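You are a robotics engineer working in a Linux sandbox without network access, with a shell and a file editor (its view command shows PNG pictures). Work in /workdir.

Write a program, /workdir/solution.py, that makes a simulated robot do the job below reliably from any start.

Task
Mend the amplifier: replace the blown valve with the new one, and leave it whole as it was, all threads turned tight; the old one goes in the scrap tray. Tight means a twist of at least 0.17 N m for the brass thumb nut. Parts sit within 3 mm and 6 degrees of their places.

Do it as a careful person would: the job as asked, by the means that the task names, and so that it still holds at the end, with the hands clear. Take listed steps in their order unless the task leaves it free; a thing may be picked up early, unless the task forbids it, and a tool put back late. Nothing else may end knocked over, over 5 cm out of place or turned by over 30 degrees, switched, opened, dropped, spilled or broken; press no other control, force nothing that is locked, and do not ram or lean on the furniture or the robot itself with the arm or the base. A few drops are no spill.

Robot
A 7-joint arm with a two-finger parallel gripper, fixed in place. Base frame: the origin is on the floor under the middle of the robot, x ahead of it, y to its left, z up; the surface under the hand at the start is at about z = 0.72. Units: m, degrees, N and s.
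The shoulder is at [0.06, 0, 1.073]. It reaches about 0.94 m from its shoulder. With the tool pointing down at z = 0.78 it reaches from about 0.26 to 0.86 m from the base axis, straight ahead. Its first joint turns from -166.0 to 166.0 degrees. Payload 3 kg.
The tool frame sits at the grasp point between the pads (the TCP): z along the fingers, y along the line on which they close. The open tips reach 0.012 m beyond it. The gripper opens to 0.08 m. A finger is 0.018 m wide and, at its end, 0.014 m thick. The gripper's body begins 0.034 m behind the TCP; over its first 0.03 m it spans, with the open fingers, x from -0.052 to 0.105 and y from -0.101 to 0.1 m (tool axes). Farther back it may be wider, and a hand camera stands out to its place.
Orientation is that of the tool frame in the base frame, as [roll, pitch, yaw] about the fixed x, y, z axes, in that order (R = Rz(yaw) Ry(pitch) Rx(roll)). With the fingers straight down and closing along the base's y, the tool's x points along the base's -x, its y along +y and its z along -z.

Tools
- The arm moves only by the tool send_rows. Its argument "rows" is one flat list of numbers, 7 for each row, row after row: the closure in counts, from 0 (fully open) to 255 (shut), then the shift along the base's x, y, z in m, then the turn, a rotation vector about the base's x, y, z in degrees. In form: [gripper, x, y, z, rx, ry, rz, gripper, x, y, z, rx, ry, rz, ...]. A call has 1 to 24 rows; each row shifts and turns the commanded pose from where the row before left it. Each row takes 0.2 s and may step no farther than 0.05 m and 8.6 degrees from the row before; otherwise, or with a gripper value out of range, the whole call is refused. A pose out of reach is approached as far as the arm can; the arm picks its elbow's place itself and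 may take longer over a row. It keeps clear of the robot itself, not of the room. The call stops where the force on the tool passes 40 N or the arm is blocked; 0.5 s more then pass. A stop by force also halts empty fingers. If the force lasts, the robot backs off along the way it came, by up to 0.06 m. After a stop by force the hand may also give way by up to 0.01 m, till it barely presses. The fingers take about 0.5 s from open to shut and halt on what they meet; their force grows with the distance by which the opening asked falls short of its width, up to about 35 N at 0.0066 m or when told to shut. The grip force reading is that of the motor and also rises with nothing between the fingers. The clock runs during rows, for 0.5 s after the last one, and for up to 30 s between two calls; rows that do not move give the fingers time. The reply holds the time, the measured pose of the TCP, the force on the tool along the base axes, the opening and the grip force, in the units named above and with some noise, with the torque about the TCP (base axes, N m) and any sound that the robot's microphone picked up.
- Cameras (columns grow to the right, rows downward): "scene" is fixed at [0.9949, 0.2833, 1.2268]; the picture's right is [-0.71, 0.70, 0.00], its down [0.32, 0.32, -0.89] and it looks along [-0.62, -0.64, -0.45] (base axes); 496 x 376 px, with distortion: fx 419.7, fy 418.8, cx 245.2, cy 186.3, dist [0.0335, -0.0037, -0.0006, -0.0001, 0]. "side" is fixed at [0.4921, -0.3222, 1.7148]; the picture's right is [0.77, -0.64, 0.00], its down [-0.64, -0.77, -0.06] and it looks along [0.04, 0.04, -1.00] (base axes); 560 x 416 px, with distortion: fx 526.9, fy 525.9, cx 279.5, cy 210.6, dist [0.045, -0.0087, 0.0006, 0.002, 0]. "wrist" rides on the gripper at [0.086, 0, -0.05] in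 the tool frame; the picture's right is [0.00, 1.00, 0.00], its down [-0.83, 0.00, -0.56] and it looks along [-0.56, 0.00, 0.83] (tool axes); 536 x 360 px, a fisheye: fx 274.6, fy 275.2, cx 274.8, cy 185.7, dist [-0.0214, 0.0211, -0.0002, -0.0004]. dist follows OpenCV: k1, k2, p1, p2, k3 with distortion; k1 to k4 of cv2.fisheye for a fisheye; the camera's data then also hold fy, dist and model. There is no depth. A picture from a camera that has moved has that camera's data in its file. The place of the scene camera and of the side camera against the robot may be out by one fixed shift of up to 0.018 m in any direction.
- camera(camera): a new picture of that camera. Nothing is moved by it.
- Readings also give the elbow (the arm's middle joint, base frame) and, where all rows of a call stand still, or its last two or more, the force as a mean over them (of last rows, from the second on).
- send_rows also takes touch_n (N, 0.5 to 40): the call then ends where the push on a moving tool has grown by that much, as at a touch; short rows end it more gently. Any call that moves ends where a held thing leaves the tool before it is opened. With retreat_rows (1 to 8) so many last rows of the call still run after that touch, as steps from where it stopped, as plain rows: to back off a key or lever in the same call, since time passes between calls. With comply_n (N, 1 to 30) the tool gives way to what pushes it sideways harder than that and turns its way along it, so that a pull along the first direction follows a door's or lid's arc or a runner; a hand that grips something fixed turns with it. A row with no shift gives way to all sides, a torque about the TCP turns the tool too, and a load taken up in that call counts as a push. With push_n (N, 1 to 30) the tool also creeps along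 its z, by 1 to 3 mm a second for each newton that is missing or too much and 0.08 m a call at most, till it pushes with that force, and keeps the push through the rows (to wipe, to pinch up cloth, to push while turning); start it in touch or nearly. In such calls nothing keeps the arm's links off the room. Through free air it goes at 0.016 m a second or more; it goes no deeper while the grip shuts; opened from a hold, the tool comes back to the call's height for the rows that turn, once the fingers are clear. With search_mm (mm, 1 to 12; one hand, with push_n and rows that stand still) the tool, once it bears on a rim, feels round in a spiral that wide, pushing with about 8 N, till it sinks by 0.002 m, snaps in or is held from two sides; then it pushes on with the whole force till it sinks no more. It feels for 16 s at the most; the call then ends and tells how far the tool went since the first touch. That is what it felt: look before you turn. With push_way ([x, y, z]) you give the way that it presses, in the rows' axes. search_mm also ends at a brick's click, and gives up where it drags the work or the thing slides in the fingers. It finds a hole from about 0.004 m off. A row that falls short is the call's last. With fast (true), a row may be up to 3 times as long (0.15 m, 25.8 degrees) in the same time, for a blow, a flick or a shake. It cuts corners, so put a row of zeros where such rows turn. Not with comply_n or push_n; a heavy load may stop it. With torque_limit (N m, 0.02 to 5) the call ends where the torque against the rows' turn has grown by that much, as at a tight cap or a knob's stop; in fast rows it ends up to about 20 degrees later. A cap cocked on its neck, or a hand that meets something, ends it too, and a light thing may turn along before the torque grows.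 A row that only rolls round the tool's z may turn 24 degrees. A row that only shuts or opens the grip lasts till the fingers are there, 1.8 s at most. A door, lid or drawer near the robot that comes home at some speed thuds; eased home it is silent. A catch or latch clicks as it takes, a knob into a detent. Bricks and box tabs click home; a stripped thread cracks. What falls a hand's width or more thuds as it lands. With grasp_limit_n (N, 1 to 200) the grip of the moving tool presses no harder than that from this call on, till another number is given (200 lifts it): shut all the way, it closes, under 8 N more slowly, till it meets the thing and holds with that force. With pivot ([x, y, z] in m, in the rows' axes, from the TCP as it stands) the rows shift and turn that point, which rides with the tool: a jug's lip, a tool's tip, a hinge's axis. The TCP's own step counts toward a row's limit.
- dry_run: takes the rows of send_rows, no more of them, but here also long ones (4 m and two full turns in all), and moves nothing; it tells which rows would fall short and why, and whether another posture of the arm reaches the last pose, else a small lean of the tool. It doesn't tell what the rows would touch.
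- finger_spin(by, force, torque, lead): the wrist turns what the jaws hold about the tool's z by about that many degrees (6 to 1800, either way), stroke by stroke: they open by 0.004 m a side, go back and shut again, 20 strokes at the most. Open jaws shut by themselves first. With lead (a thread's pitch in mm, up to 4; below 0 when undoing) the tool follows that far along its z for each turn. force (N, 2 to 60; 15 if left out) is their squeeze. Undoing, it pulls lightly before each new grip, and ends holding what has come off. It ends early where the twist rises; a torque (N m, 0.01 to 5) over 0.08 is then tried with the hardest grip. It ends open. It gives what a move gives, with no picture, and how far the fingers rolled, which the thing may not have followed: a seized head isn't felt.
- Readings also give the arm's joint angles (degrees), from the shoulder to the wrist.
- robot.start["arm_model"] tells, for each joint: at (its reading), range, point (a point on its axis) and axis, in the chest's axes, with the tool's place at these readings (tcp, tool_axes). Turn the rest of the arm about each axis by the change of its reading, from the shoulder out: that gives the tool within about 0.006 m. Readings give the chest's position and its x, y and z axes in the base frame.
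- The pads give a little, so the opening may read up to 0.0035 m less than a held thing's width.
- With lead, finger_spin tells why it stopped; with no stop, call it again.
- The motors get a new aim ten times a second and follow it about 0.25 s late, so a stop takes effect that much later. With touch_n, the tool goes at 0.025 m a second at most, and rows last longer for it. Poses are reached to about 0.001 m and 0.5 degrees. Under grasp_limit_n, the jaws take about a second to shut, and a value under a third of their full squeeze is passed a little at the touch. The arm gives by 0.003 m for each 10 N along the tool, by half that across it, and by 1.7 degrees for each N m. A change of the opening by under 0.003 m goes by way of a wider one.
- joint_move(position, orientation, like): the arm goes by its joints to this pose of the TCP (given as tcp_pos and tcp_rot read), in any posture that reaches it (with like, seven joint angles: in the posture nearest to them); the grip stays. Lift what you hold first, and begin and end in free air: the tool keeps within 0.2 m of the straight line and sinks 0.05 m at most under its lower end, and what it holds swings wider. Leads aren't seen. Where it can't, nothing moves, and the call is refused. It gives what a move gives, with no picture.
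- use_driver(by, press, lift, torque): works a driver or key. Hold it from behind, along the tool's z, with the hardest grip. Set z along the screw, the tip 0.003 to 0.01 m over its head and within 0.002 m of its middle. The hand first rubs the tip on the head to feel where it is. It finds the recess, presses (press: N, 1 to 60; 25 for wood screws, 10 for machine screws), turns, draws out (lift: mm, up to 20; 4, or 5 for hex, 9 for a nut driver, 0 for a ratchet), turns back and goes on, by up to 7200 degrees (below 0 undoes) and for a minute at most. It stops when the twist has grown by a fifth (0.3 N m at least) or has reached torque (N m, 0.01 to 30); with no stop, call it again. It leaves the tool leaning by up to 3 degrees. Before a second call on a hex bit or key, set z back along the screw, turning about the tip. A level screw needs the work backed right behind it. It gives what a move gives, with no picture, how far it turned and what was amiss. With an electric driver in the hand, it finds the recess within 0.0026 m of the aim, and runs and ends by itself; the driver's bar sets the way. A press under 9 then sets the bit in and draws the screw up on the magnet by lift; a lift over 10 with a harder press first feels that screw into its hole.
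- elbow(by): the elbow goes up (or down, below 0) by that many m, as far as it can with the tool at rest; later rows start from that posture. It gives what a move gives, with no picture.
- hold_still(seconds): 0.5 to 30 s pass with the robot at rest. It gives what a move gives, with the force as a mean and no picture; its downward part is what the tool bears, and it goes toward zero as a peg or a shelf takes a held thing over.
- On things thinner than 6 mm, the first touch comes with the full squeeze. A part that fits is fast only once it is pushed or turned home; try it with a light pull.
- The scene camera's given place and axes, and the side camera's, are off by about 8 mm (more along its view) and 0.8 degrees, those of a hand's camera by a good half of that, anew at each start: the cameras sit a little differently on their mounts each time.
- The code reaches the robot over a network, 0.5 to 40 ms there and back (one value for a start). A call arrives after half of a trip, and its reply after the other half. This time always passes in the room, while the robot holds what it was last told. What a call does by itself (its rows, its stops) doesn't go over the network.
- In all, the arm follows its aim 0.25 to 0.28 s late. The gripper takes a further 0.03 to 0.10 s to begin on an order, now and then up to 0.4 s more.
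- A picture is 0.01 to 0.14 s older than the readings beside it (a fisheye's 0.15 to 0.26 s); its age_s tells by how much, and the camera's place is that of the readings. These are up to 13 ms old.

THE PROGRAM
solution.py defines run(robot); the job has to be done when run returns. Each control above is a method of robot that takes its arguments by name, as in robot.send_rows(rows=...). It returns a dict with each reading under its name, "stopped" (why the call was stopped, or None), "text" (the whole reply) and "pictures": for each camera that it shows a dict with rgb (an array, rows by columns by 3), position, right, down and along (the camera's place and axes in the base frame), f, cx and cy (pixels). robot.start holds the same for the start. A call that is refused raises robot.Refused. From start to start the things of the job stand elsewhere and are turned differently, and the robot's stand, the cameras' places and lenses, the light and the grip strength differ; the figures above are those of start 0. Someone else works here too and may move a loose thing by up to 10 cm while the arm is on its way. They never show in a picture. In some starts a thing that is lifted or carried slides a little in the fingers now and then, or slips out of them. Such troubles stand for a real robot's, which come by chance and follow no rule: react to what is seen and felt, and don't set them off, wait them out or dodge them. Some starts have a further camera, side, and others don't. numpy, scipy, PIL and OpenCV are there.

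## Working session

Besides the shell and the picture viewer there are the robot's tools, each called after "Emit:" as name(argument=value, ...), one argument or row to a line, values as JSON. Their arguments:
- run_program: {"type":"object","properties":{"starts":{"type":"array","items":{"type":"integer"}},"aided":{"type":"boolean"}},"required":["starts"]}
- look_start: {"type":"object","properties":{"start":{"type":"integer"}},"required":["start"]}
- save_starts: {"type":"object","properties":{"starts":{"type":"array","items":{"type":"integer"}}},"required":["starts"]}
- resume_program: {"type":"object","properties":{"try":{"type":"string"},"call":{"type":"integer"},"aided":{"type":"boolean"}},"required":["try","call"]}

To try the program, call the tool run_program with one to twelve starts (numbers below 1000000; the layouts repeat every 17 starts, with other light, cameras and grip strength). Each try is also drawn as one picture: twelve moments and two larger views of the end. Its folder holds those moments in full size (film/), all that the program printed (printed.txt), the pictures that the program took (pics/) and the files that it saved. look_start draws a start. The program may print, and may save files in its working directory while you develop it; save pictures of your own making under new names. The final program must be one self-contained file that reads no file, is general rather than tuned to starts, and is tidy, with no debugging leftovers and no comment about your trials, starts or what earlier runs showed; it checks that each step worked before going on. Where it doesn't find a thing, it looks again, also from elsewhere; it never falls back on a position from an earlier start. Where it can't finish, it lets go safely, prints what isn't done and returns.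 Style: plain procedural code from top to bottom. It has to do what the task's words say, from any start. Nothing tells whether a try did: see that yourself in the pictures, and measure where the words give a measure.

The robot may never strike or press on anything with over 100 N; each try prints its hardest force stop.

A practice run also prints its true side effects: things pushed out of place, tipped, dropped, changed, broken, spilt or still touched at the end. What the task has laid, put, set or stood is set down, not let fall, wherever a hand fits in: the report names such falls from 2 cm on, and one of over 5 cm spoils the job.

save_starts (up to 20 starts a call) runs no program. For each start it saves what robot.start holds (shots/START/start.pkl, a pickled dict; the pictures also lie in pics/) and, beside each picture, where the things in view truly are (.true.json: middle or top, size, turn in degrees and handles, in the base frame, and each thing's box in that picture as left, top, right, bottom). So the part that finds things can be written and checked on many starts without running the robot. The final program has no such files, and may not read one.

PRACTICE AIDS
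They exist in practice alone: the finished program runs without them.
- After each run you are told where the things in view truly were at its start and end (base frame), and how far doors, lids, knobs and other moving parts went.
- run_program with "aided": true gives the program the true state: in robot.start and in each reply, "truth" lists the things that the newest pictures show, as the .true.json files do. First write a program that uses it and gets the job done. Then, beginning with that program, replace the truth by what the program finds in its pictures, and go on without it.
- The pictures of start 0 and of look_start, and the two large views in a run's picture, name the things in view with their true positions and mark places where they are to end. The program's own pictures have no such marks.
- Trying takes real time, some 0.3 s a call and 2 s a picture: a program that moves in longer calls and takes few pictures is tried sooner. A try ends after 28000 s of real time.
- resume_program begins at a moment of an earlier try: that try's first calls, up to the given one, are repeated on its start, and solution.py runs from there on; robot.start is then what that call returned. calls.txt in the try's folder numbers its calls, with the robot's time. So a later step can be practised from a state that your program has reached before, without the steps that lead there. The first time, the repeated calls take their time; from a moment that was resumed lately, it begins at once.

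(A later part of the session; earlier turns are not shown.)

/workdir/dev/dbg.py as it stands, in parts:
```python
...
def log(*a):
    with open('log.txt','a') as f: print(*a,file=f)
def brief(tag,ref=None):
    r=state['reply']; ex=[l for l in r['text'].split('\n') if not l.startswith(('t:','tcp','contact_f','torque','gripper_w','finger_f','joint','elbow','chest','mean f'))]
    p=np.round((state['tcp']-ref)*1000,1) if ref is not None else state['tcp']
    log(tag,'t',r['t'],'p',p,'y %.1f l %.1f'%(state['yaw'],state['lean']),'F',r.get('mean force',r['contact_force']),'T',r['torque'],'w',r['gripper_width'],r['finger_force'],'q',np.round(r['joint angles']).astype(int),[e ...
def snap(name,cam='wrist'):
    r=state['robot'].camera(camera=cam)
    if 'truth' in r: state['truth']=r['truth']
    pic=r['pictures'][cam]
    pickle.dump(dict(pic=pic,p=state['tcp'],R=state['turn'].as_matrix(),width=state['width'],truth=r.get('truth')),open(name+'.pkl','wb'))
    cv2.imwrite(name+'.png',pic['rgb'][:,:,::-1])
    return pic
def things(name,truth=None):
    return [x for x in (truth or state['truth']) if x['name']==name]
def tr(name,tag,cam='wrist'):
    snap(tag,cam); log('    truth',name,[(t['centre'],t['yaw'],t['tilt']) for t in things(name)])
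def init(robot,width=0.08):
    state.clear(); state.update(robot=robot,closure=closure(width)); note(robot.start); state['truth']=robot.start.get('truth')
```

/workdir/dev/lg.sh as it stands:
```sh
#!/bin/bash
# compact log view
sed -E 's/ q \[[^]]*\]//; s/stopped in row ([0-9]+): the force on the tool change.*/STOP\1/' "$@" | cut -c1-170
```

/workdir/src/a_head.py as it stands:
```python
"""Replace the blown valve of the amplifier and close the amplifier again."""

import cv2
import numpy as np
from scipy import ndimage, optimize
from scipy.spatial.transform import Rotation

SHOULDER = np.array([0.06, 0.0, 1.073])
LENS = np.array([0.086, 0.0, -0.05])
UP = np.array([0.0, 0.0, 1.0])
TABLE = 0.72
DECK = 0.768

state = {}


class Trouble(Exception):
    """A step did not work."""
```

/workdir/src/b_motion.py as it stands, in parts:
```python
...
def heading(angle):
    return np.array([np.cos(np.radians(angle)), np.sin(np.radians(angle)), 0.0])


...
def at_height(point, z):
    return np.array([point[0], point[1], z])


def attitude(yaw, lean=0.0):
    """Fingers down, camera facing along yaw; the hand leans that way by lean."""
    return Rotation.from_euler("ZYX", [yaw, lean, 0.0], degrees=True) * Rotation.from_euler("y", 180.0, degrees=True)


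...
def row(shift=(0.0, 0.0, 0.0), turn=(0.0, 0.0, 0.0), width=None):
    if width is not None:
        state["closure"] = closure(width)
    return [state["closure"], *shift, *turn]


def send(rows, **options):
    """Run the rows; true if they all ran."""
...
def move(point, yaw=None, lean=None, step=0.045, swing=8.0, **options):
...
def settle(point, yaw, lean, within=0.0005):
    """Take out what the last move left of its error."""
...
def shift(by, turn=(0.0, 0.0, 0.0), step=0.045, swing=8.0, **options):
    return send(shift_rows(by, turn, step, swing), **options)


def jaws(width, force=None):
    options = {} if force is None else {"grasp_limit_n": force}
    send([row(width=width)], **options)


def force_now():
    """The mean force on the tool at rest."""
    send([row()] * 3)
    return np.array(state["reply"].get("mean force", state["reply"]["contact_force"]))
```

View /tmp/m.png

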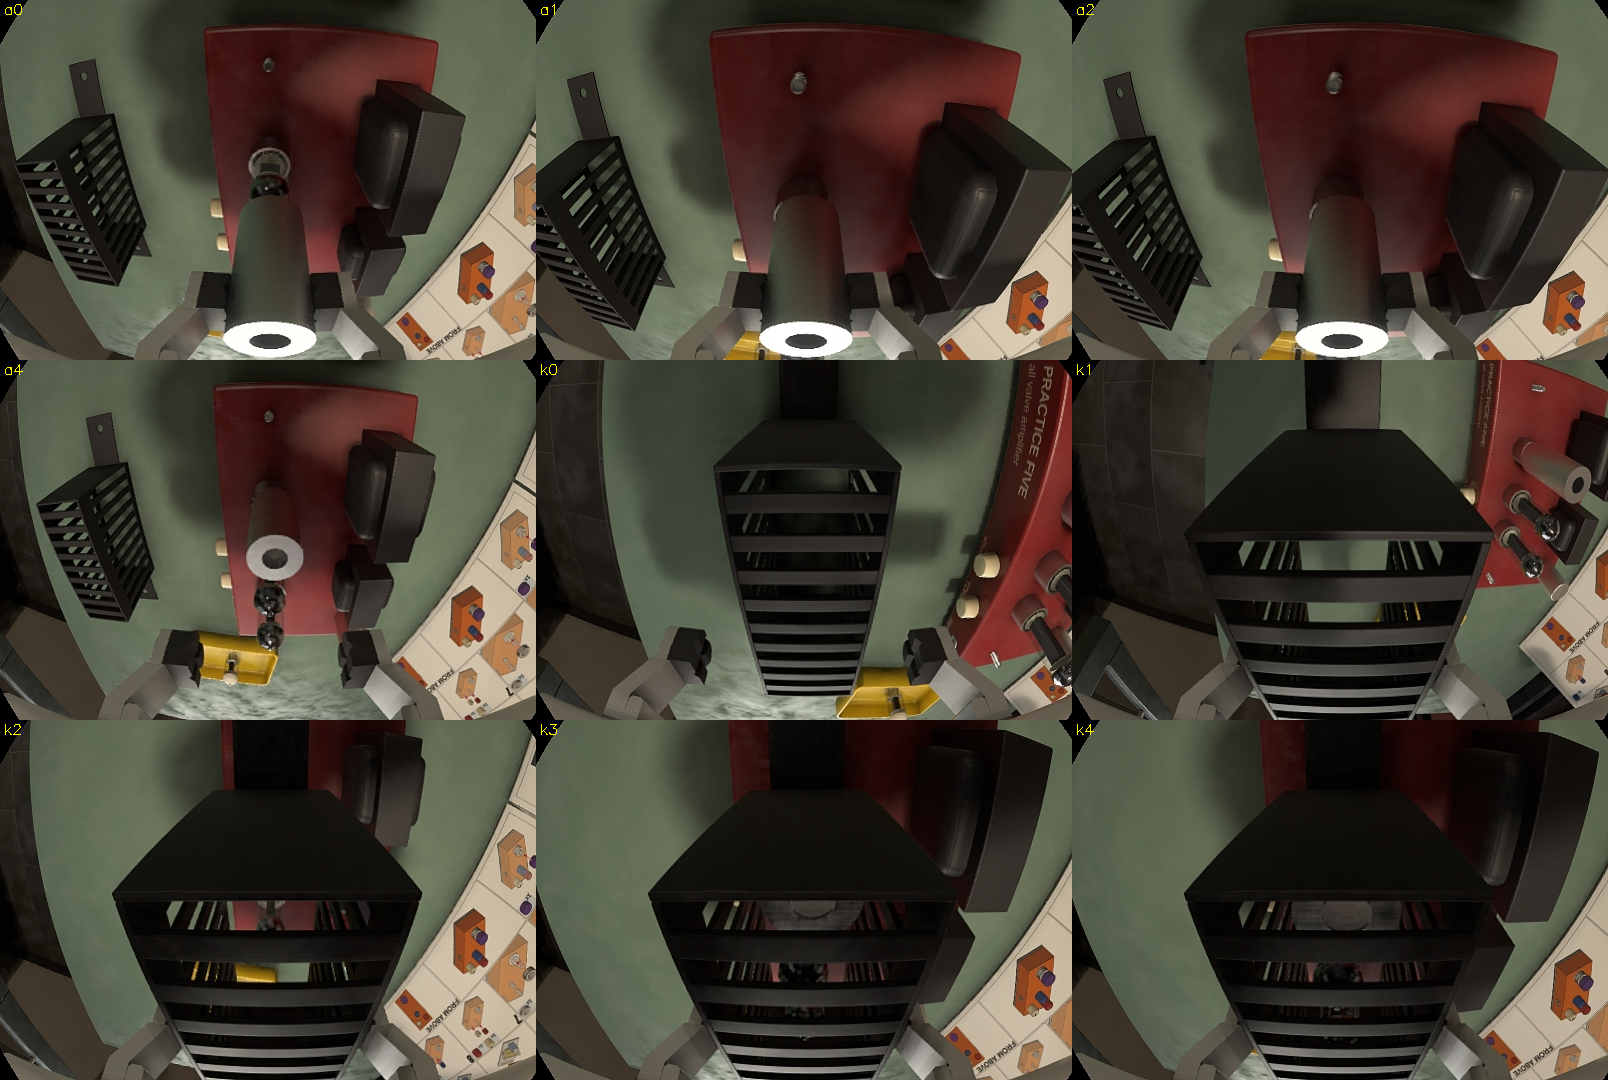

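```bash
cd /workdir; grep -E " 52[0-4]\." runs/018_start0/calls.txt; cat > dev/e16.py <<'EOF'
def touch_down(depth,force=2.0,step=0.0012):
    return not shift((0,0,-depth),step=step,touch_n=force)
def full(): log('     ',[l for l in state['reply']['text'].split('\n') if not l.startswith(('t:','tcp','contact_f','torque','gripper_w','finger_f','joint','elbow','chest','mean f'))], state['reply']['stopped'])
def run(robot):
    init(robot,0.0); t0=time.time()
    c=np.array([0.591,-0.2385,0]); ayaw=-76
    A=lambda x,y,z: c+x*heading(ayaw)+y*heading(ayaw+90)+z*UP
    S=A(-0.044,0,0.817)
    send([row()]*3,push_n=6,search_mm=5); brief('search',S); full(); force_now(); brief('rest',S); tr('valve shield','a1')
    touch_down(0.02,4); brief('down',S)
    for i in range(6):
        shift((0,0,-0.001)); F=force_now(); brief('push',S)
        if F[2]>12: break
    tr('valve shield','a2')
    shift((0,0,0.007),step=0.002); force_now(); brief('pull',S); tr('valve shield','a3'); touch_down(0.008,4); brief('down',S)
    jaws(0.055); shift((0,0,0.08)); tr('valve shield','a4')
    K=np.array([0.427,-0.279,0.792]); row(width=0.08)
    move(at_height(K,0.9),ayaw,0); move(K+0.035*UP); settle(K+0.035*UP,ayaw,0); assert move(K,touch_n=3); settle(K,ayaw,0); jaws(0); brief('grip',K)
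    shift((0,0,0.15),step=0.02)
    S=A(0,0,0.84); O=0.003*heading(ayaw+45)
    move(S+0.10*UP+O,ayaw+0.5,0); settle(S+0.10*UP+O,ayaw+0.5,0)
    move(S+0.022*UP+O,step=0.005,touch_n=3); brief('down',S); settle(S+0.022*UP+O,ayaw+0.5,0); tr('valve cage','k3')
    touch_down(0.026,3); force_now(); brief('down',S); tr('valve cage','k4')
    send([row()]*3,push_n=6,search_mm=5); brief('search',S); full(); force_now(); brief('rest',S); tr('valve cage','k5'); log(things('practice amplifier'))
EOF
cat src/a_head.py src/b_motion.py dev/dbg.py dev/e16.py > solution.py
```

```text
408 521.3 s send_rows
409 522.5 s send_rows
410 522.5 s camera
411 523.3 s send_rows
412 524.4 s send_rows
```

Emit:
resume_program(
  try="018_start0",
  call=409,
  aided=true,
)

```text
start 0: the program ran to its end; ended at 596 s after 50 calls; force stops 0; side effects: va cage is still touched; picture: runs/019_start0/film.png
truly, at the start (base frame, m): practice amplifier middle [0.621, -0.231, 0.775], turned -76.0 degrees; valve cage middle [0.592, -0.238, 0.812], turned -76.0 degrees; tall output valve middle [0.593, -0.242, 0.807], turned -76.0 degrees; tall output valve middle [0.602, -0.281, 0.807], turned -76.0 degrees; new valve middle [0.684, -0.026, 0.748], turned -18.0 degrees; valve shield middle [0.581, -0.195, 0.799], turned -76.0 degrees; brass thumb nut middle [0.566, -0.135, 0.777], turned -76.0 degrees; brass thumb nut middle [0.617, -0.341, 0.777], turned -76.0 degrees; blown valve middle [0.581, -0.195, 0.797], turned -76.0 degrees; scrap tray top [0.587, -0.484, 0.724], turned 3.0 degrees
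truly, at the end (base frame, m): practice amplifier middle [0.62, -0.231, 0.775], turned -76.0 degrees; valve cage middle [0.591, -0.238, 0.812], turned -76.0 degrees; tall output valve middle [0.592, -0.242, 0.807], turned -76.0 degrees; tall output valve middle [0.601, -0.281, 0.807], turned -76.0 degrees; new valve middle [0.579, -0.197, 0.798], turned 11.0 degrees; valve shield middle [0.58, -0.196, 0.8], turned -76.0 degrees; brass thumb nut middle [0.47, -0.016, 0.727], turned 99.0 degrees; brass thumb nut middle [0.471, 0.055, 0.727], turned -11.0 degrees; blown valve middle [0.588, -0.484, 0.752], turned -76.0 degrees; scrap tray top [0.587, -0.484, 0.724], turned 3.0 degrees; spare valve holder middle [0.594, -0.016, 0.733], turned -74.0 degrees; scrap tray middle [0.587, -0.484, 0.734], turned 3.0 degrees; pedal leaflet middle [0.954, -0.32, 0.853], turned -90.0 degrees; boom microphone middle [0.83, -0.47, 1.007], turned 90.0 degrees
```

```bash
cd /workdir; sed -E 's/ q \[[^]]*\]//' runs/019_start0/log.txt | cut -c1-420
```

```text
search t 539.4 p [-1.8 -3.7 15.5] y -78.1 l 0.2 F [-0.67, 0.51, 5.86] T [0.07, -0.05, 0.01] w 0.0294 34.9 ['the tool went since the first touch: [-0.0043, -0.0028, -0.0001]']
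      ['the tool went since the first touch: [-0.0043, -0.0028, -0.0001]'] None
rest t 540.5 p [-1.6 -3.7 15.5] y -78.1 l 0.2 F [-1.66, 0.22, 8.31] T [0.01, -0.03, -0.03] w 0.0294 35.1 
    truth valve shield [([0.579, -0.2, 0.815], -78.0, 1)]
down t 541.8 p [-1.8 -3.3 15.5] y -78.1 l 0.1 F [-0.9, -0.6, 1.0] T [0.07, -0.02, 0.03] w 0.0294 35.4 ['stopped in row 3: the force on the tool changed by as much as was asked; the commanded pos']
push t 543.7 p [-1.7 -3.5 15.5] y -78.1 l 0.1 F [-0.05, 0.0, 2.78] T [0.01, -0.02, -0.01] w 0.0294 35.1 
push t 545.6 p [-1.8 -3.4 15.5] y -78.2 l -0.0 F [0.25, -0.79, 4.11] T [0.0, -0.05, 0.0] w 0.0294 34.5 
push t 547.5 p [-1.6 -3.6 15.4] y -78.1 l 0.1 F [-1.56, 0.38, 7.32] T [0.07, 0.0, 0.0] w 0.0294 35.2 
push t 549.5 p [-1.3 -3.6 15.4] y -78.1 l 0.1 F [-2.09, 0.67, 10.22] T [0.05, -0.02, 0.02] w 0.0294 34.9 
push t 551.4 p [-1.  -4.  15.4] y -78.1 l 0.1 F [-1.1, -0.47, 11.85] T [0.05, 0.01, -0.03] w 0.0294 34.4 
push t 553.3 p [-0.9 -4.1 15.4] y -78.1 l 0.1 F [-1.78, -0.15, 14.09] T [0.12, 0.0, -0.02] w 0.0294 34.9 
    truth valve shield [([0.579, -0.2, 0.815], -78.0, 1)]
pull t 555.9 p [-1.8 -2.9 16.4] y -78.1 l 0.1 F [0.02, -0.13, 0.04] T [-0.02, 0.0, 0.0] w 0.0294 34.9 
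    truth valve shield [([0.579, -0.199, 0.816], -78.0, 1)]
down t 557.2 p [-1.9 -2.8 15.7] y -78.1 l 0.1 F [-0.3, 0.0, -0.1] T [0.01, -0.01, 0.02] w 0.0294 35.0 ['stopped in row 4: the force on the tool changed by as much as was asked; the commanded pos']
    truth valve shield [([0.58, -0.196, 0.8], -76.0, 0)]
grip t 570.3 p [ 0.3 -0.2 -0.3] y -75.8 l 0.0 F [-0.26, -0.2, 0.25] T [0.02, 0.04, -0.03] w 0.0519 35.1 
down t 583.3 p [ 2.3 -2.1 21.3] y -75.7 l -0.1 F [-0.1, -0.2, -2.2] T [-0.01, 0.04, -0.01] w 0.0519 34.5 
    truth valve cage [([0.594, -0.241, 0.834], -76.0, 0)]
down t 589.5 p [ 2.3 -0.7 15.8] y -75.6 l -0.1 F [0.09, 0.25, -1.34] T [0.05, 0.04, 0.01] w 0.0519 34.9 
    truth valve cage [([0.593, -0.24, 0.828], -76.0, 0)]
search t 594.8 p [ 0.6  0.9 -0.3] y -75.7 l -0.8 F [-0.37, 0.05, 2.16] T [0.0, 0.0, 0.03] w 0.0519 34.8 ['the tool went since the first touch: [-0.0022, 0.0017, -0.0159]', 'stopped in row 3: it sank and bears again, or is held from two sides; the commanded pose i']
      ['the tool went since the first touch: [-0.0022, 0.0017, -0.0159]', 'stopped in row 3: it sank and bears again, or is held from two sides; the commanded pose is now the measured one'] stopped in row 3: it sank and bears again, or is held from two sides; the commanded pose is now the measured one
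rest t 596.0 p [0.6 0.6 0. ] y -75.7 l -0.9 F [-0.18, -0.12, -1.98] T [0.01, -0.01, -0.01] w 0.0519 35.0 
    truth valve cage [([0.591, -0.238, 0.812], -76.0, 0)]
[{'name': 'practice amplifier', 'centre': [0.62, -0.231, 0.775], 'size': [0.26, 0.162, 0.11], 'yaw': -76.0, 'tilt': 0, 'foot_top_z': [0.72, 0.83]}]
```

```bash
cd /workdir; cat > dev/e17.py <<'EOF'
def touch_down(depth,force=2.0,step=0.0012):
    return not shift((0,0,-depth),step=step,touch_n=force)
def run(robot):
    init(robot,0.0); t0=time.time()
    c=np.array([0.591,-0.2385,0]); ayaw=-76
    A=lambda x,y,z: c+x*heading(ayaw)+y*heading(ayaw+90)+z*UP
    S=A(-0.044,0,0.817)
    for ax in (0,90):
        for o in (2.2,1.7,1.2,0.7,-0.7,-1.2,-1.7,-2.2):
            shift((0,0,0.836-state['tcp'][2]))
            P=S+0.019*UP+o*0.001*heading(ayaw+ax); settle(P,ayaw,0,0.0003)
            hit=touch_down(0.008,2.5); d=(state['tcp']-S)*1000
            log(ax,o,'hit',hit,'x %.1f y %.1f z %.1f'%(d@heading(ayaw),d@heading(ayaw+90),d[2]),state['reply']['contact_force'],'heard' in state['reply']['text'])
    tr('new valve','a')
EOF
cat src/a_head.py src/b_motion.py dev/dbg.py dev/e17.py > solution.py
```

```text
(no output)
```

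Emit:
resume_program(
  try="018_start0",
  call=409,
  aided=true,
)

```text
start 0: the program ran to its end; ended at 623 s after 97 calls; force stops 0; side effects: va shield is still touched; picture: runs/020_start0/film.png
truly, at the start (base frame, m): practice amplifier middle [0.621, -0.231, 0.775], turned -76.0 degrees; valve cage middle [0.592, -0.238, 0.812], turned -76.0 degrees; tall output valve middle [0.593, -0.242, 0.807], turned -76.0 degrees; tall output valve middle [0.602, -0.281, 0.807], turned -76.0 degrees; new valve middle [0.684, -0.026, 0.748], turned -18.0 degrees; valve shield middle [0.581, -0.195, 0.799], turned -76.0 degrees; brass thumb nut middle [0.566, -0.135, 0.777], turned -76.0 degrees; brass thumb nut middle [0.617, -0.341, 0.777], turned -76.0 degrees; blown valve middle [0.581, -0.195, 0.797], turned -76.0 degrees; scrap tray top [0.587, -0.484, 0.724], turned 3.0 degrees
truly, at the end (base frame, m): practice amplifier middle [0.62, -0.231, 0.775], turned -76.0 degrees; valve cage middle [0.427, -0.279, 0.764], turned -76.0 degrees; tall output valve middle [0.592, -0.242, 0.807], turned -76.0 degrees; tall output valve middle [0.601, -0.281, 0.807], turned -76.0 degrees; valve shield middle [0.579, -0.196, 0.815], turned -76.0 degrees; brass thumb nut middle [0.47, -0.016, 0.727], turned 99.0 degrees; brass thumb nut middle [0.471, 0.055, 0.727], turned -11.0 degrees; blown valve middle [0.588, -0.484, 0.752], turned -76.0 degrees; scrap tray top [0.587, -0.484, 0.724], turned 3.0 degrees; spare valve holder middle [0.594, -0.016, 0.733], turned -74.0 degrees; scrap tray middle [0.587, -0.484, 0.734], turned 3.0 degrees; pedal leaflet middle [0.954, -0.32, 0.853], turned -90.0 degrees; boom microphone middle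 [0.83, -0.47, 1.007], turned 90.0 degrees
```

```bash
cd /workdir; cat runs/020_start0/log.txt | cut -c1-200; tail -1 runs/019_start0/calls.txt
```

```text
0 2.2 hit True x 2.4 y -0.0 z 15.7 [-0.2, -0.2, 0.5] False
0 1.7 hit True x 1.3 y -0.4 z 15.6 [-0.4, 0.0, 0.2] False
0 1.2 hit True x 0.8 y 0.3 z 15.9 [-0.3, -0.1, 0.5] False
0 0.7 hit True x 0.8 y 0.2 z 15.7 [-0.4, 0.8, 1.2] False
0 -0.7 hit False x -0.8 y 0.4 z 11.5 [0.1, -0.4, 0.1] False
0 -1.2 hit False x -1.0 y -0.4 z 11.1 [-0.6, -0.4, 0.4] False
0 -1.7 hit True x -1.6 y 0.5 z 15.6 [-0.1, 0.2, 0.5] False
0 -2.2 hit True x -2.1 y -0.2 z 15.8 [0.0, -0.4, 0.4] False
90 2.2 hit True x 0.5 y 1.7 z 15.6 [-0.9, -0.1, 0.6] False
90 1.7 hit True x 0.1 y 1.5 z 15.6 [0.4, 0.7, 0.2] False
90 1.2 hit True x 0.0 y 1.3 z 15.5 [-0.4, -0.2, 0.2] False
90 0.7 hit False x 0.1 y 0.3 z 11.7 [-0.1, 0.4, 0.3] False
90 -0.7 hit True x 0.5 y -0.9 z 15.6 [0.4, 0.0, 0.0] False
90 -1.2 hit False x -0.2 y -1.1 z 11.3 [0.6, -0.1, -0.1] False
90 -1.7 hit True x -0.4 y -1.2 z 15.6 [-0.1, 0.1, 0.3] False
90 -2.2 hit True x -0.3 y -1.9 z 15.5 [-0.2, 0.0, -0.2] False
    truth new valve []
459 596.0 s camera
```

```bash
cd /workdir; cat > dev/e18.py <<'EOF'
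def touch_down(depth,force=2.0,step=0.0012):
    return not shift((0,0,-depth),step=step,touch_n=force)
def rack(yaw,cycles,sense,a=0.009,b=0.0036):
    X=heading(yaw)*sense*a; Y=heading(yaw+90)*b
    rows=[row(width=0.027),row(X-Y)]+[row(-2*X),row(2*Y),row(2*X),row(-2*Y)]*cycles+[row(Y-X)]
    return send(rows)
def run(robot):
    init(robot,0.0); t0=time.time()
    c=np.array([0.591,-0.2385,0]); ayaw=-76
    A=lambda x,y,z: c+x*heading(ayaw)+y*heading(ayaw+90)+z*UP
    jaws(0.08); shift((0,0,0.09)); lean=-22
    for side,spot in ((-1,(0.470,-0.016)),(1,(0.471,0.055))):
        P=at_height(spot,0.737); yw=100; row(width=0.045)
        move(at_height(P,0.92),yw,0); move(P+0.03*UP,yw,lean); settle(P+0.03*UP,yw,lean); snap('p%d'%side); assert move(P,touch_n=3); settle(P,yw,lean); jaws(0); brief('grip',P)
        shift((0,0,0.18)); tr('brass thumb nut','h%d'%side)
        N=A(side*.106,0,.7865); ym=ayaw+(25 if side<0 else 155); back=attitude(ym,lean).apply([0,0,-1])
        move(at_height(N+0.13*back,0.92),ym,lean); move(N+0.02*UP+0.02*back); settle(N+0.02*UP,ym,lean); snap('over%d'%side)
        if side<0:
          for ax in (0,90):
            for o in (2.4,1.8,1.2,0.6,-0.6,-1.2,-1.8,-2.4):
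                shift((0,0,0.805-state['tcp'][2]))
                settle(N+0.0185*UP+o*0.001*heading(ayaw+ax),ym,lean,0.0003)
                hit=touch_down(0.009,2.5); d=(state['tcp']-N)*1000
                log(ax,o,'hit',hit,'x %.1f y %.1f z %.1f'%(d@heading(ayaw),d@heading(ayaw+90),d[2]),state['reply']['contact_force'],'heard' in state['reply']['text'])
          shift((0,0,0.805-state['tcp'][2]))
          settle(N+0.0185*UP,ym,lean,0.0003)
        else:
          settle(N+0.0185*UP+0.003*heading(20),ym,lean,0.0003)
        touch_down(0.02,3); brief('down',N)
        if state['tcp'][2]-N[2]>0.011:
            send([row()]*3,push_n=5,search_mm=5,push_way=[0,0,-1]); brief('search',N)
        tr('brass thumb nut','on%d'%side)
        jaws(0.034); tr('brass thumb nut','free%d'%side)
        for k in range(5):
            settle(N+0.001*max(6-1.5*k,0)*UP,ym,lean,0.0008)
            rack(ym,5,-1) ; rack(ym,2,-1); brief('rack',N); tr('brass thumb nut','r%d_%d'%(side,k))
        jaws(0.034); settle(N,ym+10,lean); jaws(0); force_now(); brief('grip',N)
        for i in range(16):
            shift((0,0,0),(0,0,-1.5)); brief('tighten',N)
            if state['reply']['torque'][2]>0.36: break
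        tr('brass thumb nut','t%d'%side)
        jaws(0.034); move(state['tcp']+0.1*back+0.03*UP)
EOF
cat src/a_head.py src/b_motion.py dev/dbg.py dev/e18.py > solution.py
```

```text
(no output)
```

Emit:
resume_program(
  try="019_start0",
  call=459,
  aided=true,
)

```text
start 0: the program ran to its end; ended at 884 s after 228 calls; force stops 0; side effects: none; picture: runs/021_start0/film.png
truly, at the start (base frame, m): practice amplifier middle [0.621, -0.231, 0.775], turned -76.0 degrees; valve cage middle [0.592, -0.238, 0.812], turned -76.0 degrees; tall output valve middle [0.593, -0.242, 0.807], turned -76.0 degrees; tall output valve middle [0.602, -0.281, 0.807], turned -76.0 degrees; new valve middle [0.684, -0.026, 0.748], turned -18.0 degrees; valve shield middle [0.581, -0.195, 0.799], turned -76.0 degrees; brass thumb nut middle [0.566, -0.135, 0.777], turned -76.0 degrees; brass thumb nut middle [0.617, -0.341, 0.777], turned -76.0 degrees; blown valve middle [0.581, -0.195, 0.797], turned -76.0 degrees; scrap tray top [0.587, -0.484, 0.724], turned 3.0 degrees
truly, at the end (base frame, m): practice amplifier middle [0.62, -0.231, 0.775], turned -76.0 degrees; valve cage middle [0.591, -0.239, 0.812], turned -76.0 degrees; tall output valve middle [0.591, -0.242, 0.807], turned -76.0 degrees; tall output valve middle [0.601, -0.281, 0.807], turned -76.0 degrees; valve shield middle [0.58, -0.196, 0.8], turned -76.0 degrees; brass thumb nut middle [0.565, -0.135, 0.777], turned -85.0 degrees; brass thumb nut middle [0.616, -0.341, 0.777], turned -59.0 degrees; blown valve middle [0.588, -0.484, 0.752], turned -76.0 degrees; scrap tray top [0.587, -0.484, 0.724], turned 3.0 degrees; scrap tray middle [0.587, -0.484, 0.734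], turned 3.0 degrees; boom microphone middle [0.83, -0.47, 1.007], turned 90.0 degrees; pedal leaflet middle [0.954, -0.32, 0.853], turned -90.0 degrees; spare valve holder middle [0.594, -0.016, 0.733], turned -74.0 degrees
```

```bash
cd /workdir; dev/lg.sh runs/021_start0/log.txt
```

```text
grip t 613.5 p [ 0.6 -0.6 -0.2] y 99.8 l -21.9 F [0.19, -0.1, -0.1] T [-0.01, -0.01, 0.01] w 0.0232 34.7 
    truth brass thumb nut [([0.469, -0.016, 0.905], 99.0, 1), ([0.471, 0.055, 0.727], -11.0, 0)]
0 2.4 hit True x 1.9 y -0.6 z 15.1 [-0.4, 1.1, 0.9] False
0 1.8 hit True x 1.9 y -0.2 z 15.2 [-0.1, -0.6, 0.0] False
0 1.2 hit True x 1.1 y -0.2 z 15.3 [-0.2, -0.3, 0.5] False
0 0.6 hit True x 0.9 y -0.2 z 15.2 [-0.7, 0.8, 0.7] False
0 -0.6 hit True x -0.4 y -0.1 z 14.4 [-0.6, 0.0, -0.6] False
0 -1.2 hit False x -0.8 y -0.3 z 9.7 [-0.7, -0.2, 0.0] False
0 -1.8 hit True x -1.8 y -0.1 z 15.5 [0.0, 0.1, 0.1] False
0 -2.4 hit True x -3.1 y -0.2 z 15.5 [0.4, 0.1, 0.5] False
90 2.4 hit True x 0.3 y 1.6 z 15.2 [-0.5, 0.1, 0.4] False
90 1.8 hit True x 0.3 y 1.2 z 15.1 [-0.5, 0.1, 1.0] False
90 1.2 hit True x -0.9 y 1.0 z 15.3 [-0.9, 0.3, -0.4] False
90 0.6 hit True x -0.1 y 0.6 z 15.2 [-1.1, 0.0, 0.2] False
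90 -0.6 hit False x -0.5 y -1.2 z 10.5 [-0.4, 0.0, -0.5] False
90 -1.2 hit False x -0.0 y -0.8 z 9.9 [-0.4, -0.9, 0.0] False
90 -1.8 hit True x -0.2 y -2.3 z 15.4 [-0.1, -0.9, 0.0] False
90 -2.4 hit True x -0.2 y -2.2 z 15.2 [-0.2, -0.5, 0.5] False
down t 714.6 p [-0.8  0.4  7.1] y -51.2 l -22.0 F [-0.7, 0.3, 0.4] T [0.03, -0.04, -0.03] w 0.0232 34.7 ['STOP11
    truth brass thumb nut [([0.565, -0.136, 0.783], -52.0, 0), ([0.471, 0.055, 0.727], -11.0, 0)]
    truth brass thumb nut [([0.565, -0.136, 0.783], -52.0, 0), ([0.471, 0.055, 0.727], -11.0, 0)]
rack t 724.7 p [0.2 0.8 6. ] y -51.3 l -22.0 F [-1.1, 0.5, 1.4] T [-0.01, 0.0, 0.01] w 0.0271 0.0 
    truth brass thumb nut [([0.565, -0.136, 0.782], -160.0, 0), ([0.471, 0.055, 0.727], -11.0, 0)]
rack t 733.7 p [-0.8 -1.2  5.5] y -50.9 l -22.0 F [-0.5, 0.4, -0.4] T [-0.01, 0.0, -0.01] w 0.0271 0.1 
    truth brass thumb nut [([0.565, -0.136, 0.78], 70.0, 0), ([0.471, 0.055, 0.727], -11.0, 0)]
rack t 743.5 p [ 0.8 -0.3  2.3] y -51.2 l -22.0 F [0.0, 0.5, -0.2] T [0.0, -0.02, -0.01] w 0.0274 0.1 
    truth brass thumb nut [([0.565, -0.136, 0.779], -35.0, 0), ([0.471, 0.055, 0.727], -11.0, 0)]
rack t 753.4 p [-1.3 -0.3  2. ] y -50.7 l -22.0 F [1.5, 0.2, 0.4] T [0.02, -0.01, -0.01] w 0.0274 0.1 
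    truth brass thumb nut [([0.565, -0.136, 0.778], 174.0, 0), ([0.471, 0.055, 0.727], -11.0, 0)]
rack t 763.3 p [ 0.3 -0.3 -0.3] y -51.0 l -21.8 F [-0.5, -0.4, -0.4] T [0.02, -0.01, -0.03] w 0.0274 0.1 
    truth brass thumb nut [([0.565, -0.136, 0.777], -74.0, 0), ([0.471, 0.055, 0.727], -11.0, 0)]
grip t 770.3 p [ 0.1 -0.6  0.1] y -40.8 l -22.2 F [-2.29, -1.56, 0.79] T [-0.11, 0.23, 0.01] w 0.0231 34.6 
tighten t 771.0 p [ 0.1 -0.6  0.2] y -42.1 l -22.2 F [-0.3, -3.5, 0.7] T [0.17, -0.26, 0.29] w 0.0231 35.0 
tighten t 771.8 p [ 0.1 -0.6  0.1] y -43.6 l -22.2 F [-2.2, -2.8, -0.2] T [0.2, -0.26, 0.3] w 0.0231 35.0 
tighten t 772.5 p [ 0.1 -0.7  0.1] y -44.9 l -22.2 F [-4.7, -0.2, 3.5] T [-0.1, 0.24, 0.1] w 0.0231 35.3 
tighten t 773.4 p [ 0.1 -0.7  0. ] y -46.6 l -22.2 F [-4.6, -2.1, 2.0] T [0.19, -0.2, 0.27] w 0.0231 34.9 
tighten t 774.1 p [ 0.  -0.8  0. ] y -48.1 l -22.2 F [-0.9, -2.6, 1.7] T [-0.12, 0.32, 0.21] w 0.0231 34.8 
tighten t 774.9 p [ 0.  -0.8  0. ] y -49.5 l -22.2 F [-0.6, -2.8, 1.2] T [-0.15, 0.31, 0.18] w 0.0234 35.3 
tighten t 775.7 p [ 0.  -0.8  0. ] y -50.9 l -22.2 F [-4.2, -0.3, 3.5] T [-0.14, 0.34, 0.24] w 0.0234 35.4 
tighten t 776.4 p [ 0.  -0.8  0. ] y -52.7 l -22.3 F [-2.4, -3.1, 0.9] T [0.12, -0.24, 0.42] w 0.0234 35.0 
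    truth brass thumb nut [([0.565, -0.136, 0.777], -86.0, 0), ([0.471, 0.055, 0.727], -11.0, 0)]
grip t 793.3 p [-0.3  0.3 -0.3] y 100.0 l -22.5 F [-0.15, -0.24, 0.17] T [-0.03, -0.02, -0.03] w 0.0231 35.4 
    truth brass thumb nut [([0.565, -0.136, 0.777], -86.0, 0), ([0.471, 0.055, 0.909], -11.0, 0)]
down t 806.1 p [ 3.3  1.1 17.1] y 79.0 l -21.9 F [-0.5, -0.9, 0.0] T [-0.01, 0.0, 0.01] w 0.023 34.8 ['STOP3
search t 811.1 p [-0.6 -0.   9.3] y 78.9 l -21.9 F [-0.46, 0.48, 3.63] T [0.02, -0.04, -0.03] w 0.023 35.2 ['the tool went since the first touch: [-0.0037, -0.0012, -0.00
    truth brass thumb nut [([0.565, -0.135, 0.777], -86.0, 0), ([0.616, -0.341, 0.783], -30.0, 0)]
    truth brass thumb nut [([0.565, -0.135, 0.777], -86.0, 0), ([0.616, -0.341, 0.783], -30.0, 0)]
rack t 821.2 p [ 0.4 -0.   6.5] y 78.9 l -21.8 F [-0.4, 0.0, 0.0] T [-0.03, 0.01, -0.01] w 0.0272 0.1 
    truth brass thumb nut [([0.565, -0.135, 0.777], -86.0, 0), ([0.616, -0.341, 0.782], -137.0, 0)]
rack t 833.0 p [-0.9 -0.9  4.7] y 78.6 l -22.1 F [1.0, -0.5, 0.6] T [0.01, -0.03, -0.03] w 0.0272 0.0 
    truth brass thumb nut [([0.565, -0.135, 0.777], -86.0, 0), ([0.616, -0.341, 0.78], 127.0, 0)]
rack t 843.8 p [ 0.8 -0.1  2.6] y 78.8 l -21.9 F [-0.5, -0.5, -0.1] T [0.0, -0.01, -0.03] w 0.0272 0.0 
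    truth brass thumb nut [([0.565, -0.135, 0.777], -86.0, 0), ([0.616, -0.341, 0.779], 44.0, 0)]
rack t 853.7 p [-0.5  0.3  2.1] y 78.8 l -21.9 F [-0.3, -0.4, -0.1] T [0.01, 0.05, -0.01] w 0.0272 0.1 
    truth brass thumb nut [([0.565, -0.135, 0.777], -86.0, 0), ([0.616, -0.341, 0.778], -59.0, 0)]
rack t 862.6 p [-0.6 -0.2 -0.7] y 79.2 l -22.3 F [0.2, -0.1, 1.2] T [0.03, -0.01, 0.01] w 0.0272 0.2 
    truth brass thumb nut [([0.565, -0.135, 0.777], -86.0, 0), ([0.616, -0.341, 0.777], -45.0, 0)]
grip t 869.6 p [-0.3 -0.   0.1] y 88.7 l -22.3 F [-0.75, 0.15, 0.49] T [-0.03, 0.2, 0.13] w 0.0239 34.9 
tighten t 870.3 p [-0.3 -0.   0.1] y 87.4 l -22.3 F [-0.1, 0.4, 1.2] T [-0.02, 0.03, 0.1] w 0.0239 34.9 
tighten t 871.1 p [-0.3 -0.   0.1] y 86.0 l -22.2 F [1.4, -1.7, -0.9] T [0.0, -0.04, 0.09] w 0.0239 35.0 
tighten t 871.8 p [-0.3 -0.   0.1] y 84.6 l -22.3 F [1.0, -1.2, -0.5] T [-0.03, 0.02, 0.1] w 0.0239 35.5 
tighten t 872.6 p [-0.3 -0.   0.1] y 83.3 l -22.2 F [-1.3, 1.0, 1.6] T [-0.01, 0.07, 0.18] w 0.0239 35.1 
tighten t 873.4 p [-0.3 -0.   0.1] y 81.8 l -22.2 F [1.7, -0.3, 0.2] T [0.09, 0.13, 0.23] w 0.0239 34.9 
tighten t 874.1 p [-0.3 -0.   0.1] y 80.2 l -22.2 F [-1.9, -1.1, 0.3] T [0.07, 0.15, 0.27] w 0.0239 35.1 
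tighten t 874.9 p [-0.3 -0.   0.1] y 78.9 l -22.1 F [-2.7, -1.3, 2.9] T [0.0, 0.01, 0.21] w 0.0239 35.0 
tighten t 875.6 p [-0.3  0.1  0.1] y 77.5 l -22.0 F [-1.1, -2.3, 1.1] T [0.02, 0.09, 0.33] w 0.0239 34.7 
tighten t 876.4 p [-0.3  0.1  0.1] y 75.7 l -22.0 F [-0.8, -3.1, 0.5] T [0.01, 0.09, 0.3] w 0.024 35.0 
tighten t 877.1 p [-0.3  0.2  0.1] y 74.5 l -21.9 F [-1.2, -0.9, 1.4] T [0.03, 0.22, 0.29] w 0.024 35.2 
tighten t 877.9 p [-0.2  0.5 -0.1] y 72.9 l -21.9 F [2.3, -1.5, -0.3] T [-0.02, -0.04, 0.3] w 0.024 35.1 
tighten t 878.6 p [-0.3  0.4 -0.1] y 71.4 l -22.0 F [-2.7, 1.9, -1.4] T [-0.05, -0.21, 0.13] w 0.0241 34.9 
tighten t 879.4 p [-0.4  0.2 -0.1] y 69.9 l -22.0 F [0.0, 0.6, 0.7] T [-0.03, -0.02, 0.16] w 0.0241 35.2 
tighten t 880.2 p [-0.2  0.5 -0.1] y 68.0 l -21.9 F [0.7, -0.5, -0.5] T [-0.01, -0.13, 0.21] w 0.0241 34.9 
tighten t 880.9 p [-0.3  0.3 -0.1] y 66.7 l -22.0 F [-4.5, 3.6, 2.1] T [-0.07, -0.01, 0.14] w 0.0241 34.7 
tighten t 881.7 p [-0.3  0.4 -0.1] y 65.3 l -21.9 F [-1.5, -1.0, 0.1] T [-0.02, -0.13, 0.15] w 0.0241 35.5 
    truth brass thumb nut [([0.565, -0.135, 0.777], -85.0, 0), ([0.616, -0.341, 0.777], -59.0, 0)]
```

```bash
cd /workdir; dev/lg.sh runs/009_start0/log.txt | sed -n 4,32p | cut -c1-130; grep -E " (86[5-9]|88[0-4])\." runs/021_start0/calls.txt
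```

```text
loosen t 16.0 p [ 0.2 -0.1  0.5] y -71.5 l -20.1 F [0.7, 1.1, -0.4] T [-0.05, 0.02, -0.02] w 0.023 35.0 
loosen t 16.8 p [ 0.2 -0.1  0.5] y -69.3 l -20.1 F [0.2, -0.3, -0.3] T [0.02, 0.05, 0.01] w 0.023 34.5 
loosen t 17.6 p [ 0.2 -0.1  0.5] y -67.3 l -20.1 F [0.3, 0.0, 0.2] T [-0.04, 0.07, -0.03] w 0.023 35.3 
loosen t 18.3 p [ 0.2 -0.1  0.5] y -65.3 l -20.1 F [0.6, 0.4, -0.5] T [0.0, -0.05, 0.01] w 0.023 34.7 
loosen t 19.1 p [ 0.2 -0.1  0.5] y -63.2 l -20.1 F [0.6, 0.2, 0.5] T [0.03, -0.03, -0.02] w 0.023 35.1 
loosen t 19.8 p [ 0.2 -0.1  0.5] y -61.4 l -20.1 F [0.5, 1.4, 0.1] T [0.02, -0.04, 0.0] w 0.023 35.1 
loosen t 20.6 p [ 0.2 -0.1  0.5] y -59.1 l -20.1 F [0.6, -0.7, -0.3] T [-0.01, 0.04, -0.02] w 0.023 34.6 
loosen t 21.3 p [ 0.2 -0.1  0.5] y -57.3 l -20.1 F [0.1, 1.1, 1.3] T [0.1, -0.02, 0.02] w 0.023 35.0 
    truth brass thumb nut [([0.566, -0.135, 0.777], -60.0, 0), ([0.617, -0.341, 0.777], -76.0, 0)]
tighten t 22.1 p [ 0.2 -0.1  0.5] y -59.2 l -20.1 F [0.2, 0.6, 0.0] T [-0.09, 0.06, -0.01] w 0.023 35.5 
tighten t 22.9 p [ 0.2 -0.1  0.5] y -61.2 l -20.1 F [2.1, 1.0, 0.3] T [0.11, -0.01, -0.05] w 0.023 34.5 
tighten t 23.6 p [ 0.2 -0.1  0.5] y -63.3 l -20.1 F [-0.9, 0.3, 1.1] T [-0.02, 0.08, -0.01] w 0.023 34.5 
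tighten t 24.4 p [ 0.2 -0.1  0.5] y -65.0 l -20.1 F [-0.4, 0.5, -1.3] T [0.02, 0.0, -0.02] w 0.023 34.9 
tighten t 25.2 p [ 0.2 -0.1  0.5] y -67.2 l -20.1 F [-0.5, -0.2, 3.2] T [0.02, -0.08, 0.02] w 0.023 34.9 
tighten t 25.9 p [ 0.2 -0.1  0.5] y -69.0 l -20.0 F [1.2, 0.9, -0.6] T [0.01, 0.01, 0.01] w 0.023 34.4 
tighten t 26.7 p [ 0.2 -0.1  0.5] y -71.2 l -20.0 F [-1.2, -0.6, 0.1] T [0.1, -0.04, 0.07] w 0.023 34.9 
tighten t 27.4 p [ 0.2 -0.2  0.5] y -73.2 l -20.0 F [0.9, 1.3, -0.3] T [0.01, 0.04, 0.01] w 0.023 34.9 
tighten t 28.2 p [ 0.2 -0.1  0.5] y -75.2 l -20.0 F [3.0, -1.3, 0.9] T [-0.02, -0.04, 0.06] w 0.023 34.4 
tighten t 28.9 p [ 0.2 -0.1  0.4] y -77.0 l -20.1 F [2.4, -2.4, 0.4] T [0.05, -0.04, 0.08] w 0.023 34.9 
tighten t 29.9 p [ 0.2 -0.1  0.5] y -78.7 l -20.3 F [1.4, -2.5, -0.4] T [-0.2, -0.21, 0.28] w 0.023 35.6 
tighten t 30.7 p [0.2 0.1 0.5] y -79.0 l -20.9 F [-1.9, 0.4, 1.0] T [-0.5, 0.4, 0.98] w 0.023 34.8 
    truth brass thumb nut [([0.566, -0.135, 0.777], -81.0, 0), ([0.617, -0.341, 0.777], -76.0, 0)]
turn 43 t 38.4 p [ 0.4 -0.4 -0.3] y -30.1 l -20.0 F [1.1, 1.0, -0.4] T [-0.03, 0.01, -0.04] w 0.0236 35.5 
turn 86 t 42.1 p [ 0.1 -0.4 -0.1] y -30.2 l -20.0 F [0.5, 1.7, 0.2] T [0.02, 0.03, -0.04] w 0.0232 34.5 
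turn 129 t 45.6 p [ 0.2 -0.5 -0.4] y -29.8 l -20.1 F [1.0, 0.6, 0.1] T [0.02, 0.02, 0.02] w 0.0234 34.8 
turn 172 t 49.4 p [-0.5  0.1  0.2] y -30.2 l -19.8 F [-2.0, 3.0, 3.5] T [-0.03, 0.02, 0.03] w 0.0238 35.7 
turn 215 t 53.5 p [-0.7  0.1 -0.5] y -30.0 l -20.1 F [0.2, -0.1, 0.5] T [-0.08, 0.07, -0.05] w 0.0241 34.5 
turn 258 t 57.2 p [-0.2 -0.2  0.1] y -29.9 l -20.0 F [0.9, -1.4, 0.5] T [-0.01, -0.02, 0.01] w 0.0235 34.7 
turn 301 t 60.9 p [-0.3 -0.1 -0.7] y -30.1 l -19.8 F [1.7, -0.6, 0.9] T [-0.01, -0.05, 0.03] w 0.0232 34.7 
664 865.5 s send_rows
665 866.5 s send_rows
666 867.5 s send_rows
667 868.4 s send_rows
668 869.6 s send_rows
682 880.2 s send_rows
683 880.9 s send_rows
684 881.7 s send_rows
685 881.7 s camera
686 883.0 s send_rows
687 884.4 s send_rows
```

```bash
cd /workdir; cat > dev/e19.py <<'EOF'
def twist(n=4):
    T=[];F=[]
    for i in range(n):
        send([row()]); T.append(state['reply']['torque']); F.append(state['reply']['contact_force'])
    return np.array(T),np.mean(F,0)
def run(robot):
    init(robot,0.034); t0=time.time()
    c=np.array([0.591,-0.2385,0]); ayaw=-76
    A=lambda x,y,z: c+x*heading(ayaw)+y*heading(ayaw+90)+z*UP
    lean=-22; side=1
    N=A(side*.106,0,.7865); ym=ayaw+155
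    def yaw(tag):
        snap(tag); return [t['yaw'] for t in things('brass thumb nut') if t['centre'][1]<-0.3]
    def rep(tag,pic=False):
        T,F=twist(); log(tag,'y %.1f'%state['yaw'],'w',state['width'],'Tz',T[:,2],'mean',T.mean(0).round(2),'F',F.round(1),yaw('a') if pic else '', [l for l in state['reply']['text'].split('\n') if 'heard' in l])
    jaws(0); rep('grip',True)
    for i in range(9):
        shift((0,0,0),(0,0,-2)); rep('cw',i%2==0)
    for i in range(12):
        shift((0,0,0),(0,0,2)); rep('ccw',i%2==1)
    jaws(0.034); settle(N,ym+15,lean); jaws(0); rep('regrip',True)
    for lim in (0.15,0.15,0.15):
        shift((0,0,0),(0,0,-16),swing=1.0,torque_limit=lim); log(state['reply']['stopped'],state['reply']['torque']); rep('limit',True)
EOF
cat src/a_head.py src/b_motion.py dev/dbg.py dev/e19.py > solution.py
```

```text
(no output)
```

Emit:
resume_program(
  try="021_start0",
  call=666,
  aided=true,
)

```text
start 0: the program ran to its end; ended at 977 s after 151 calls; force stops 0; side effects: va nut is still touched; picture: runs/022_start0/film.png
truly, at the start (base frame, m): practice amplifier middle [0.621, -0.231, 0.775], turned -76.0 degrees; valve cage middle [0.592, -0.238, 0.812], turned -76.0 degrees; tall output valve middle [0.593, -0.242, 0.807], turned -76.0 degrees; tall output valve middle [0.602, -0.281, 0.807], turned -76.0 degrees; new valve middle [0.684, -0.026, 0.748], turned -18.0 degrees; valve shield middle [0.581, -0.195, 0.799], turned -76.0 degrees; brass thumb nut middle [0.566, -0.135, 0.777], turned -76.0 degrees; brass thumb nut middle [0.617, -0.341, 0.777], turned -76.0 degrees; blown valve middle [0.581, -0.195, 0.797], turned -76.0 degrees; scrap tray top [0.587, -0.484, 0.724], turned 3.0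 degrees
truly, at the end (base frame, m): practice amplifier middle [0.62, -0.231, 0.775], turned -76.0 degrees; valve cage middle [0.591, -0.239, 0.812], turned -76.0 degrees; tall output valve middle [0.592, -0.242, 0.807], turned -76.0 degrees; tall output valve middle [0.601, -0.281, 0.807], turned -76.0 degrees; valve shield middle [0.58, -0.196, 0.8], turned -76.0 degrees; brass thumb nut middle [0.565, -0.136, 0.777], turned -82.0 degrees; brass thumb nut middle [0.617, -0.341, 0.777], turned -60.0 degrees; blown valve middle [0.588, -0.484, 0.752], turned -76.0 degrees; scrap tray top [0.587, -0.484, 0.724], turned 3.0 degrees; scrap tray middle [0.587, -0.484, 0.734], turned 3.0 degrees; pedal leaflet middle [0.954, -0.32, 0.853], turned -90.0 degrees; boom microphone middle [0.83, -0.47, 1.007], turned 90.0 degrees; spare valve holder middle [0.594, -0.016, 0.733], turned -74.0 degrees
```

```bash
cd /workdir; cat runs/022_start0/log.txt | cut -c1-200
```

```text
grip y 88.6 w 0.0236 Tz [0.01 0.1  0.1  0.11] mean [0.05 0.14 0.08] F [-0.2 -0.5  0.2] [-48.0] []
cw y 86.8 w 0.0236 Tz [ 0.14 -0.03 -0.02  0.  ] mean [-0.01 -0.09  0.02] F [ 1.1 -0.6  0.1] [-50.0] []
cw y 85.0 w 0.0236 Tz [-0.04  0.12  0.14  0.13] mean [0.02 0.05 0.09] F [ 0.5 -0.2  1. ]  []
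cw y 82.8 w 0.0236 Tz [0.02 0.1  0.09 0.02] mean [-0.06 -0.06  0.06] F [-2.2 -2.1  0.1] [-55.0] []
cw y 80.9 w 0.0236 Tz [0.01 0.21 0.11 0.03] mean [-0.02 -0.02  0.09] F [ 0.4 -0.6  0.4]  []
cw y 78.9 w 0.0236 Tz [0.27 0.22 0.23 0.11] mean [0.03 0.15 0.21] F [-1.5 -2.   0.5] [-59.0] []
cw y 77.1 w 0.0236 Tz [0.26 0.12 0.13 0.24] mean [0.01 0.04 0.19] F [-1.2 -2.8  0.4]  []
cw y 74.8 w 0.0236 Tz [0.05 0.23 0.   0.21] mean [ 0.01 -0.01  0.12] F [ 0.  -0.8  0.1] [-63.0] []
cw y 73.0 w 0.0236 Tz [0.08 0.24 0.26 0.07] mean [0.02 0.01 0.16] F [ 1.  -0.6  0.6]  []
cw y 70.9 w 0.0235 Tz [0.22 0.06 0.17 0.12] mean [-0.02 -0.    0.14] F [-0.1 -0.1  0.6] [-65.0] []
ccw y 72.8 w 0.0233 Tz [0.   0.08 0.17 0.21] mean [-0.01 -0.01  0.12] F [-2.1 -2.1  0.2]  []
ccw y 74.9 w 0.0231 Tz [0.1  0.14 0.28 0.11] mean [0.04 0.09 0.16] F [-0.6  0.6  1. ] [-66.0] []
ccw y 76.8 w 0.023 Tz [0.09 0.07 0.01 0.1 ] mean [0.   0.01 0.07] F [-0.4 -0.7 -0.1]  []
ccw y 78.5 w 0.0229 Tz [ 0.08  0.05  0.04 -0.15] mean [0.02 0.11 0.01] F [0.1 0.3 0. ] [-65.0] []
ccw y 80.5 w 0.023 Tz [ 0.08  0.13 -0.04 -0.25] mean [-0.02  0.01 -0.02] F [-0.1 -0.2 -0. ]  []
ccw y 82.5 w 0.023 Tz [-0.07 -0.09 -0.22 -0.17] mean [-0.    0.09 -0.14] F [-1.6  0.8  1.2] [-63.0] []
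ccw y 84.4 w 0.023 Tz [-0.03  0.    0.   -0.1 ] mean [ 0.03  0.05 -0.03] F [-0.4  0.6 -0.1]  []
ccw y 86.6 w 0.023 Tz [ 0.03  0.06  0.   -0.07] mean [0.03 0.01 0.  ] F [-0.3  0.1  2.1] [-59.0] []
ccw y 88.6 w 0.023 Tz [-0.07  0.   -0.08  0.09] mean [ 0.01  0.06 -0.02] F [-1.   1.   2.5]  []
ccw y 90.6 w 0.023 Tz [ 0.02 -0.16  0.04 -0.12] mean [-0.02 -0.01 -0.06] F [-0.4 -0.   0.2] [-55.0] []
ccw y 92.7 w 0.023 Tz [-0.05 -0.02 -0.14 -0.08] mean [-0.01 -0.11 -0.07] F [-0.5 -0.4 -0.2]  []
ccw y 94.5 w 0.023 Tz [-0.03  0.01 -0.08  0.05] mean [ 0.04  0.   -0.01] F [-4.4  0.6  0.6] [-51.0] []
regrip y 94.0 w 0.0231 Tz [-0.03  0.12  0.02 -0.08] mean [ 0.01 -0.02  0.01] F [ 1.  -0.   0.5] [-50.0] []
stopped in row 10: the torque grew by the amount asked; the commanded pose is now the measured one [0.01, -0.26, -0.22]
limit y 85.1 w 0.0231 Tz [ 0.07  0.11 -0.15  0.22] mean [0.04 0.01 0.06] F [1.  0.6 0.3] [-59.0] []
stopped in row 2: the torque grew by the amount asked; the commanded pose is now the measured one [-0.01, 0.32, -0.01]
limit y 84.8 w 0.0231 Tz [-0.17  0.22  0.14 -0.13] mean [0.   0.03 0.02] F [-0.4  0.1  0.2] [-59.0] []
stopped in row 3: the torque grew by the amount asked; the commanded pose is now the measured one [-0.05, -0.24, -0.23]
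limit y 84.6 w 0.0231 Tz [ 0.11 -0.05 -0.13  0.08] mean [ 0.02 -0.02  0.  ] F [0.  0.5 0.8] [-60.0] []
```

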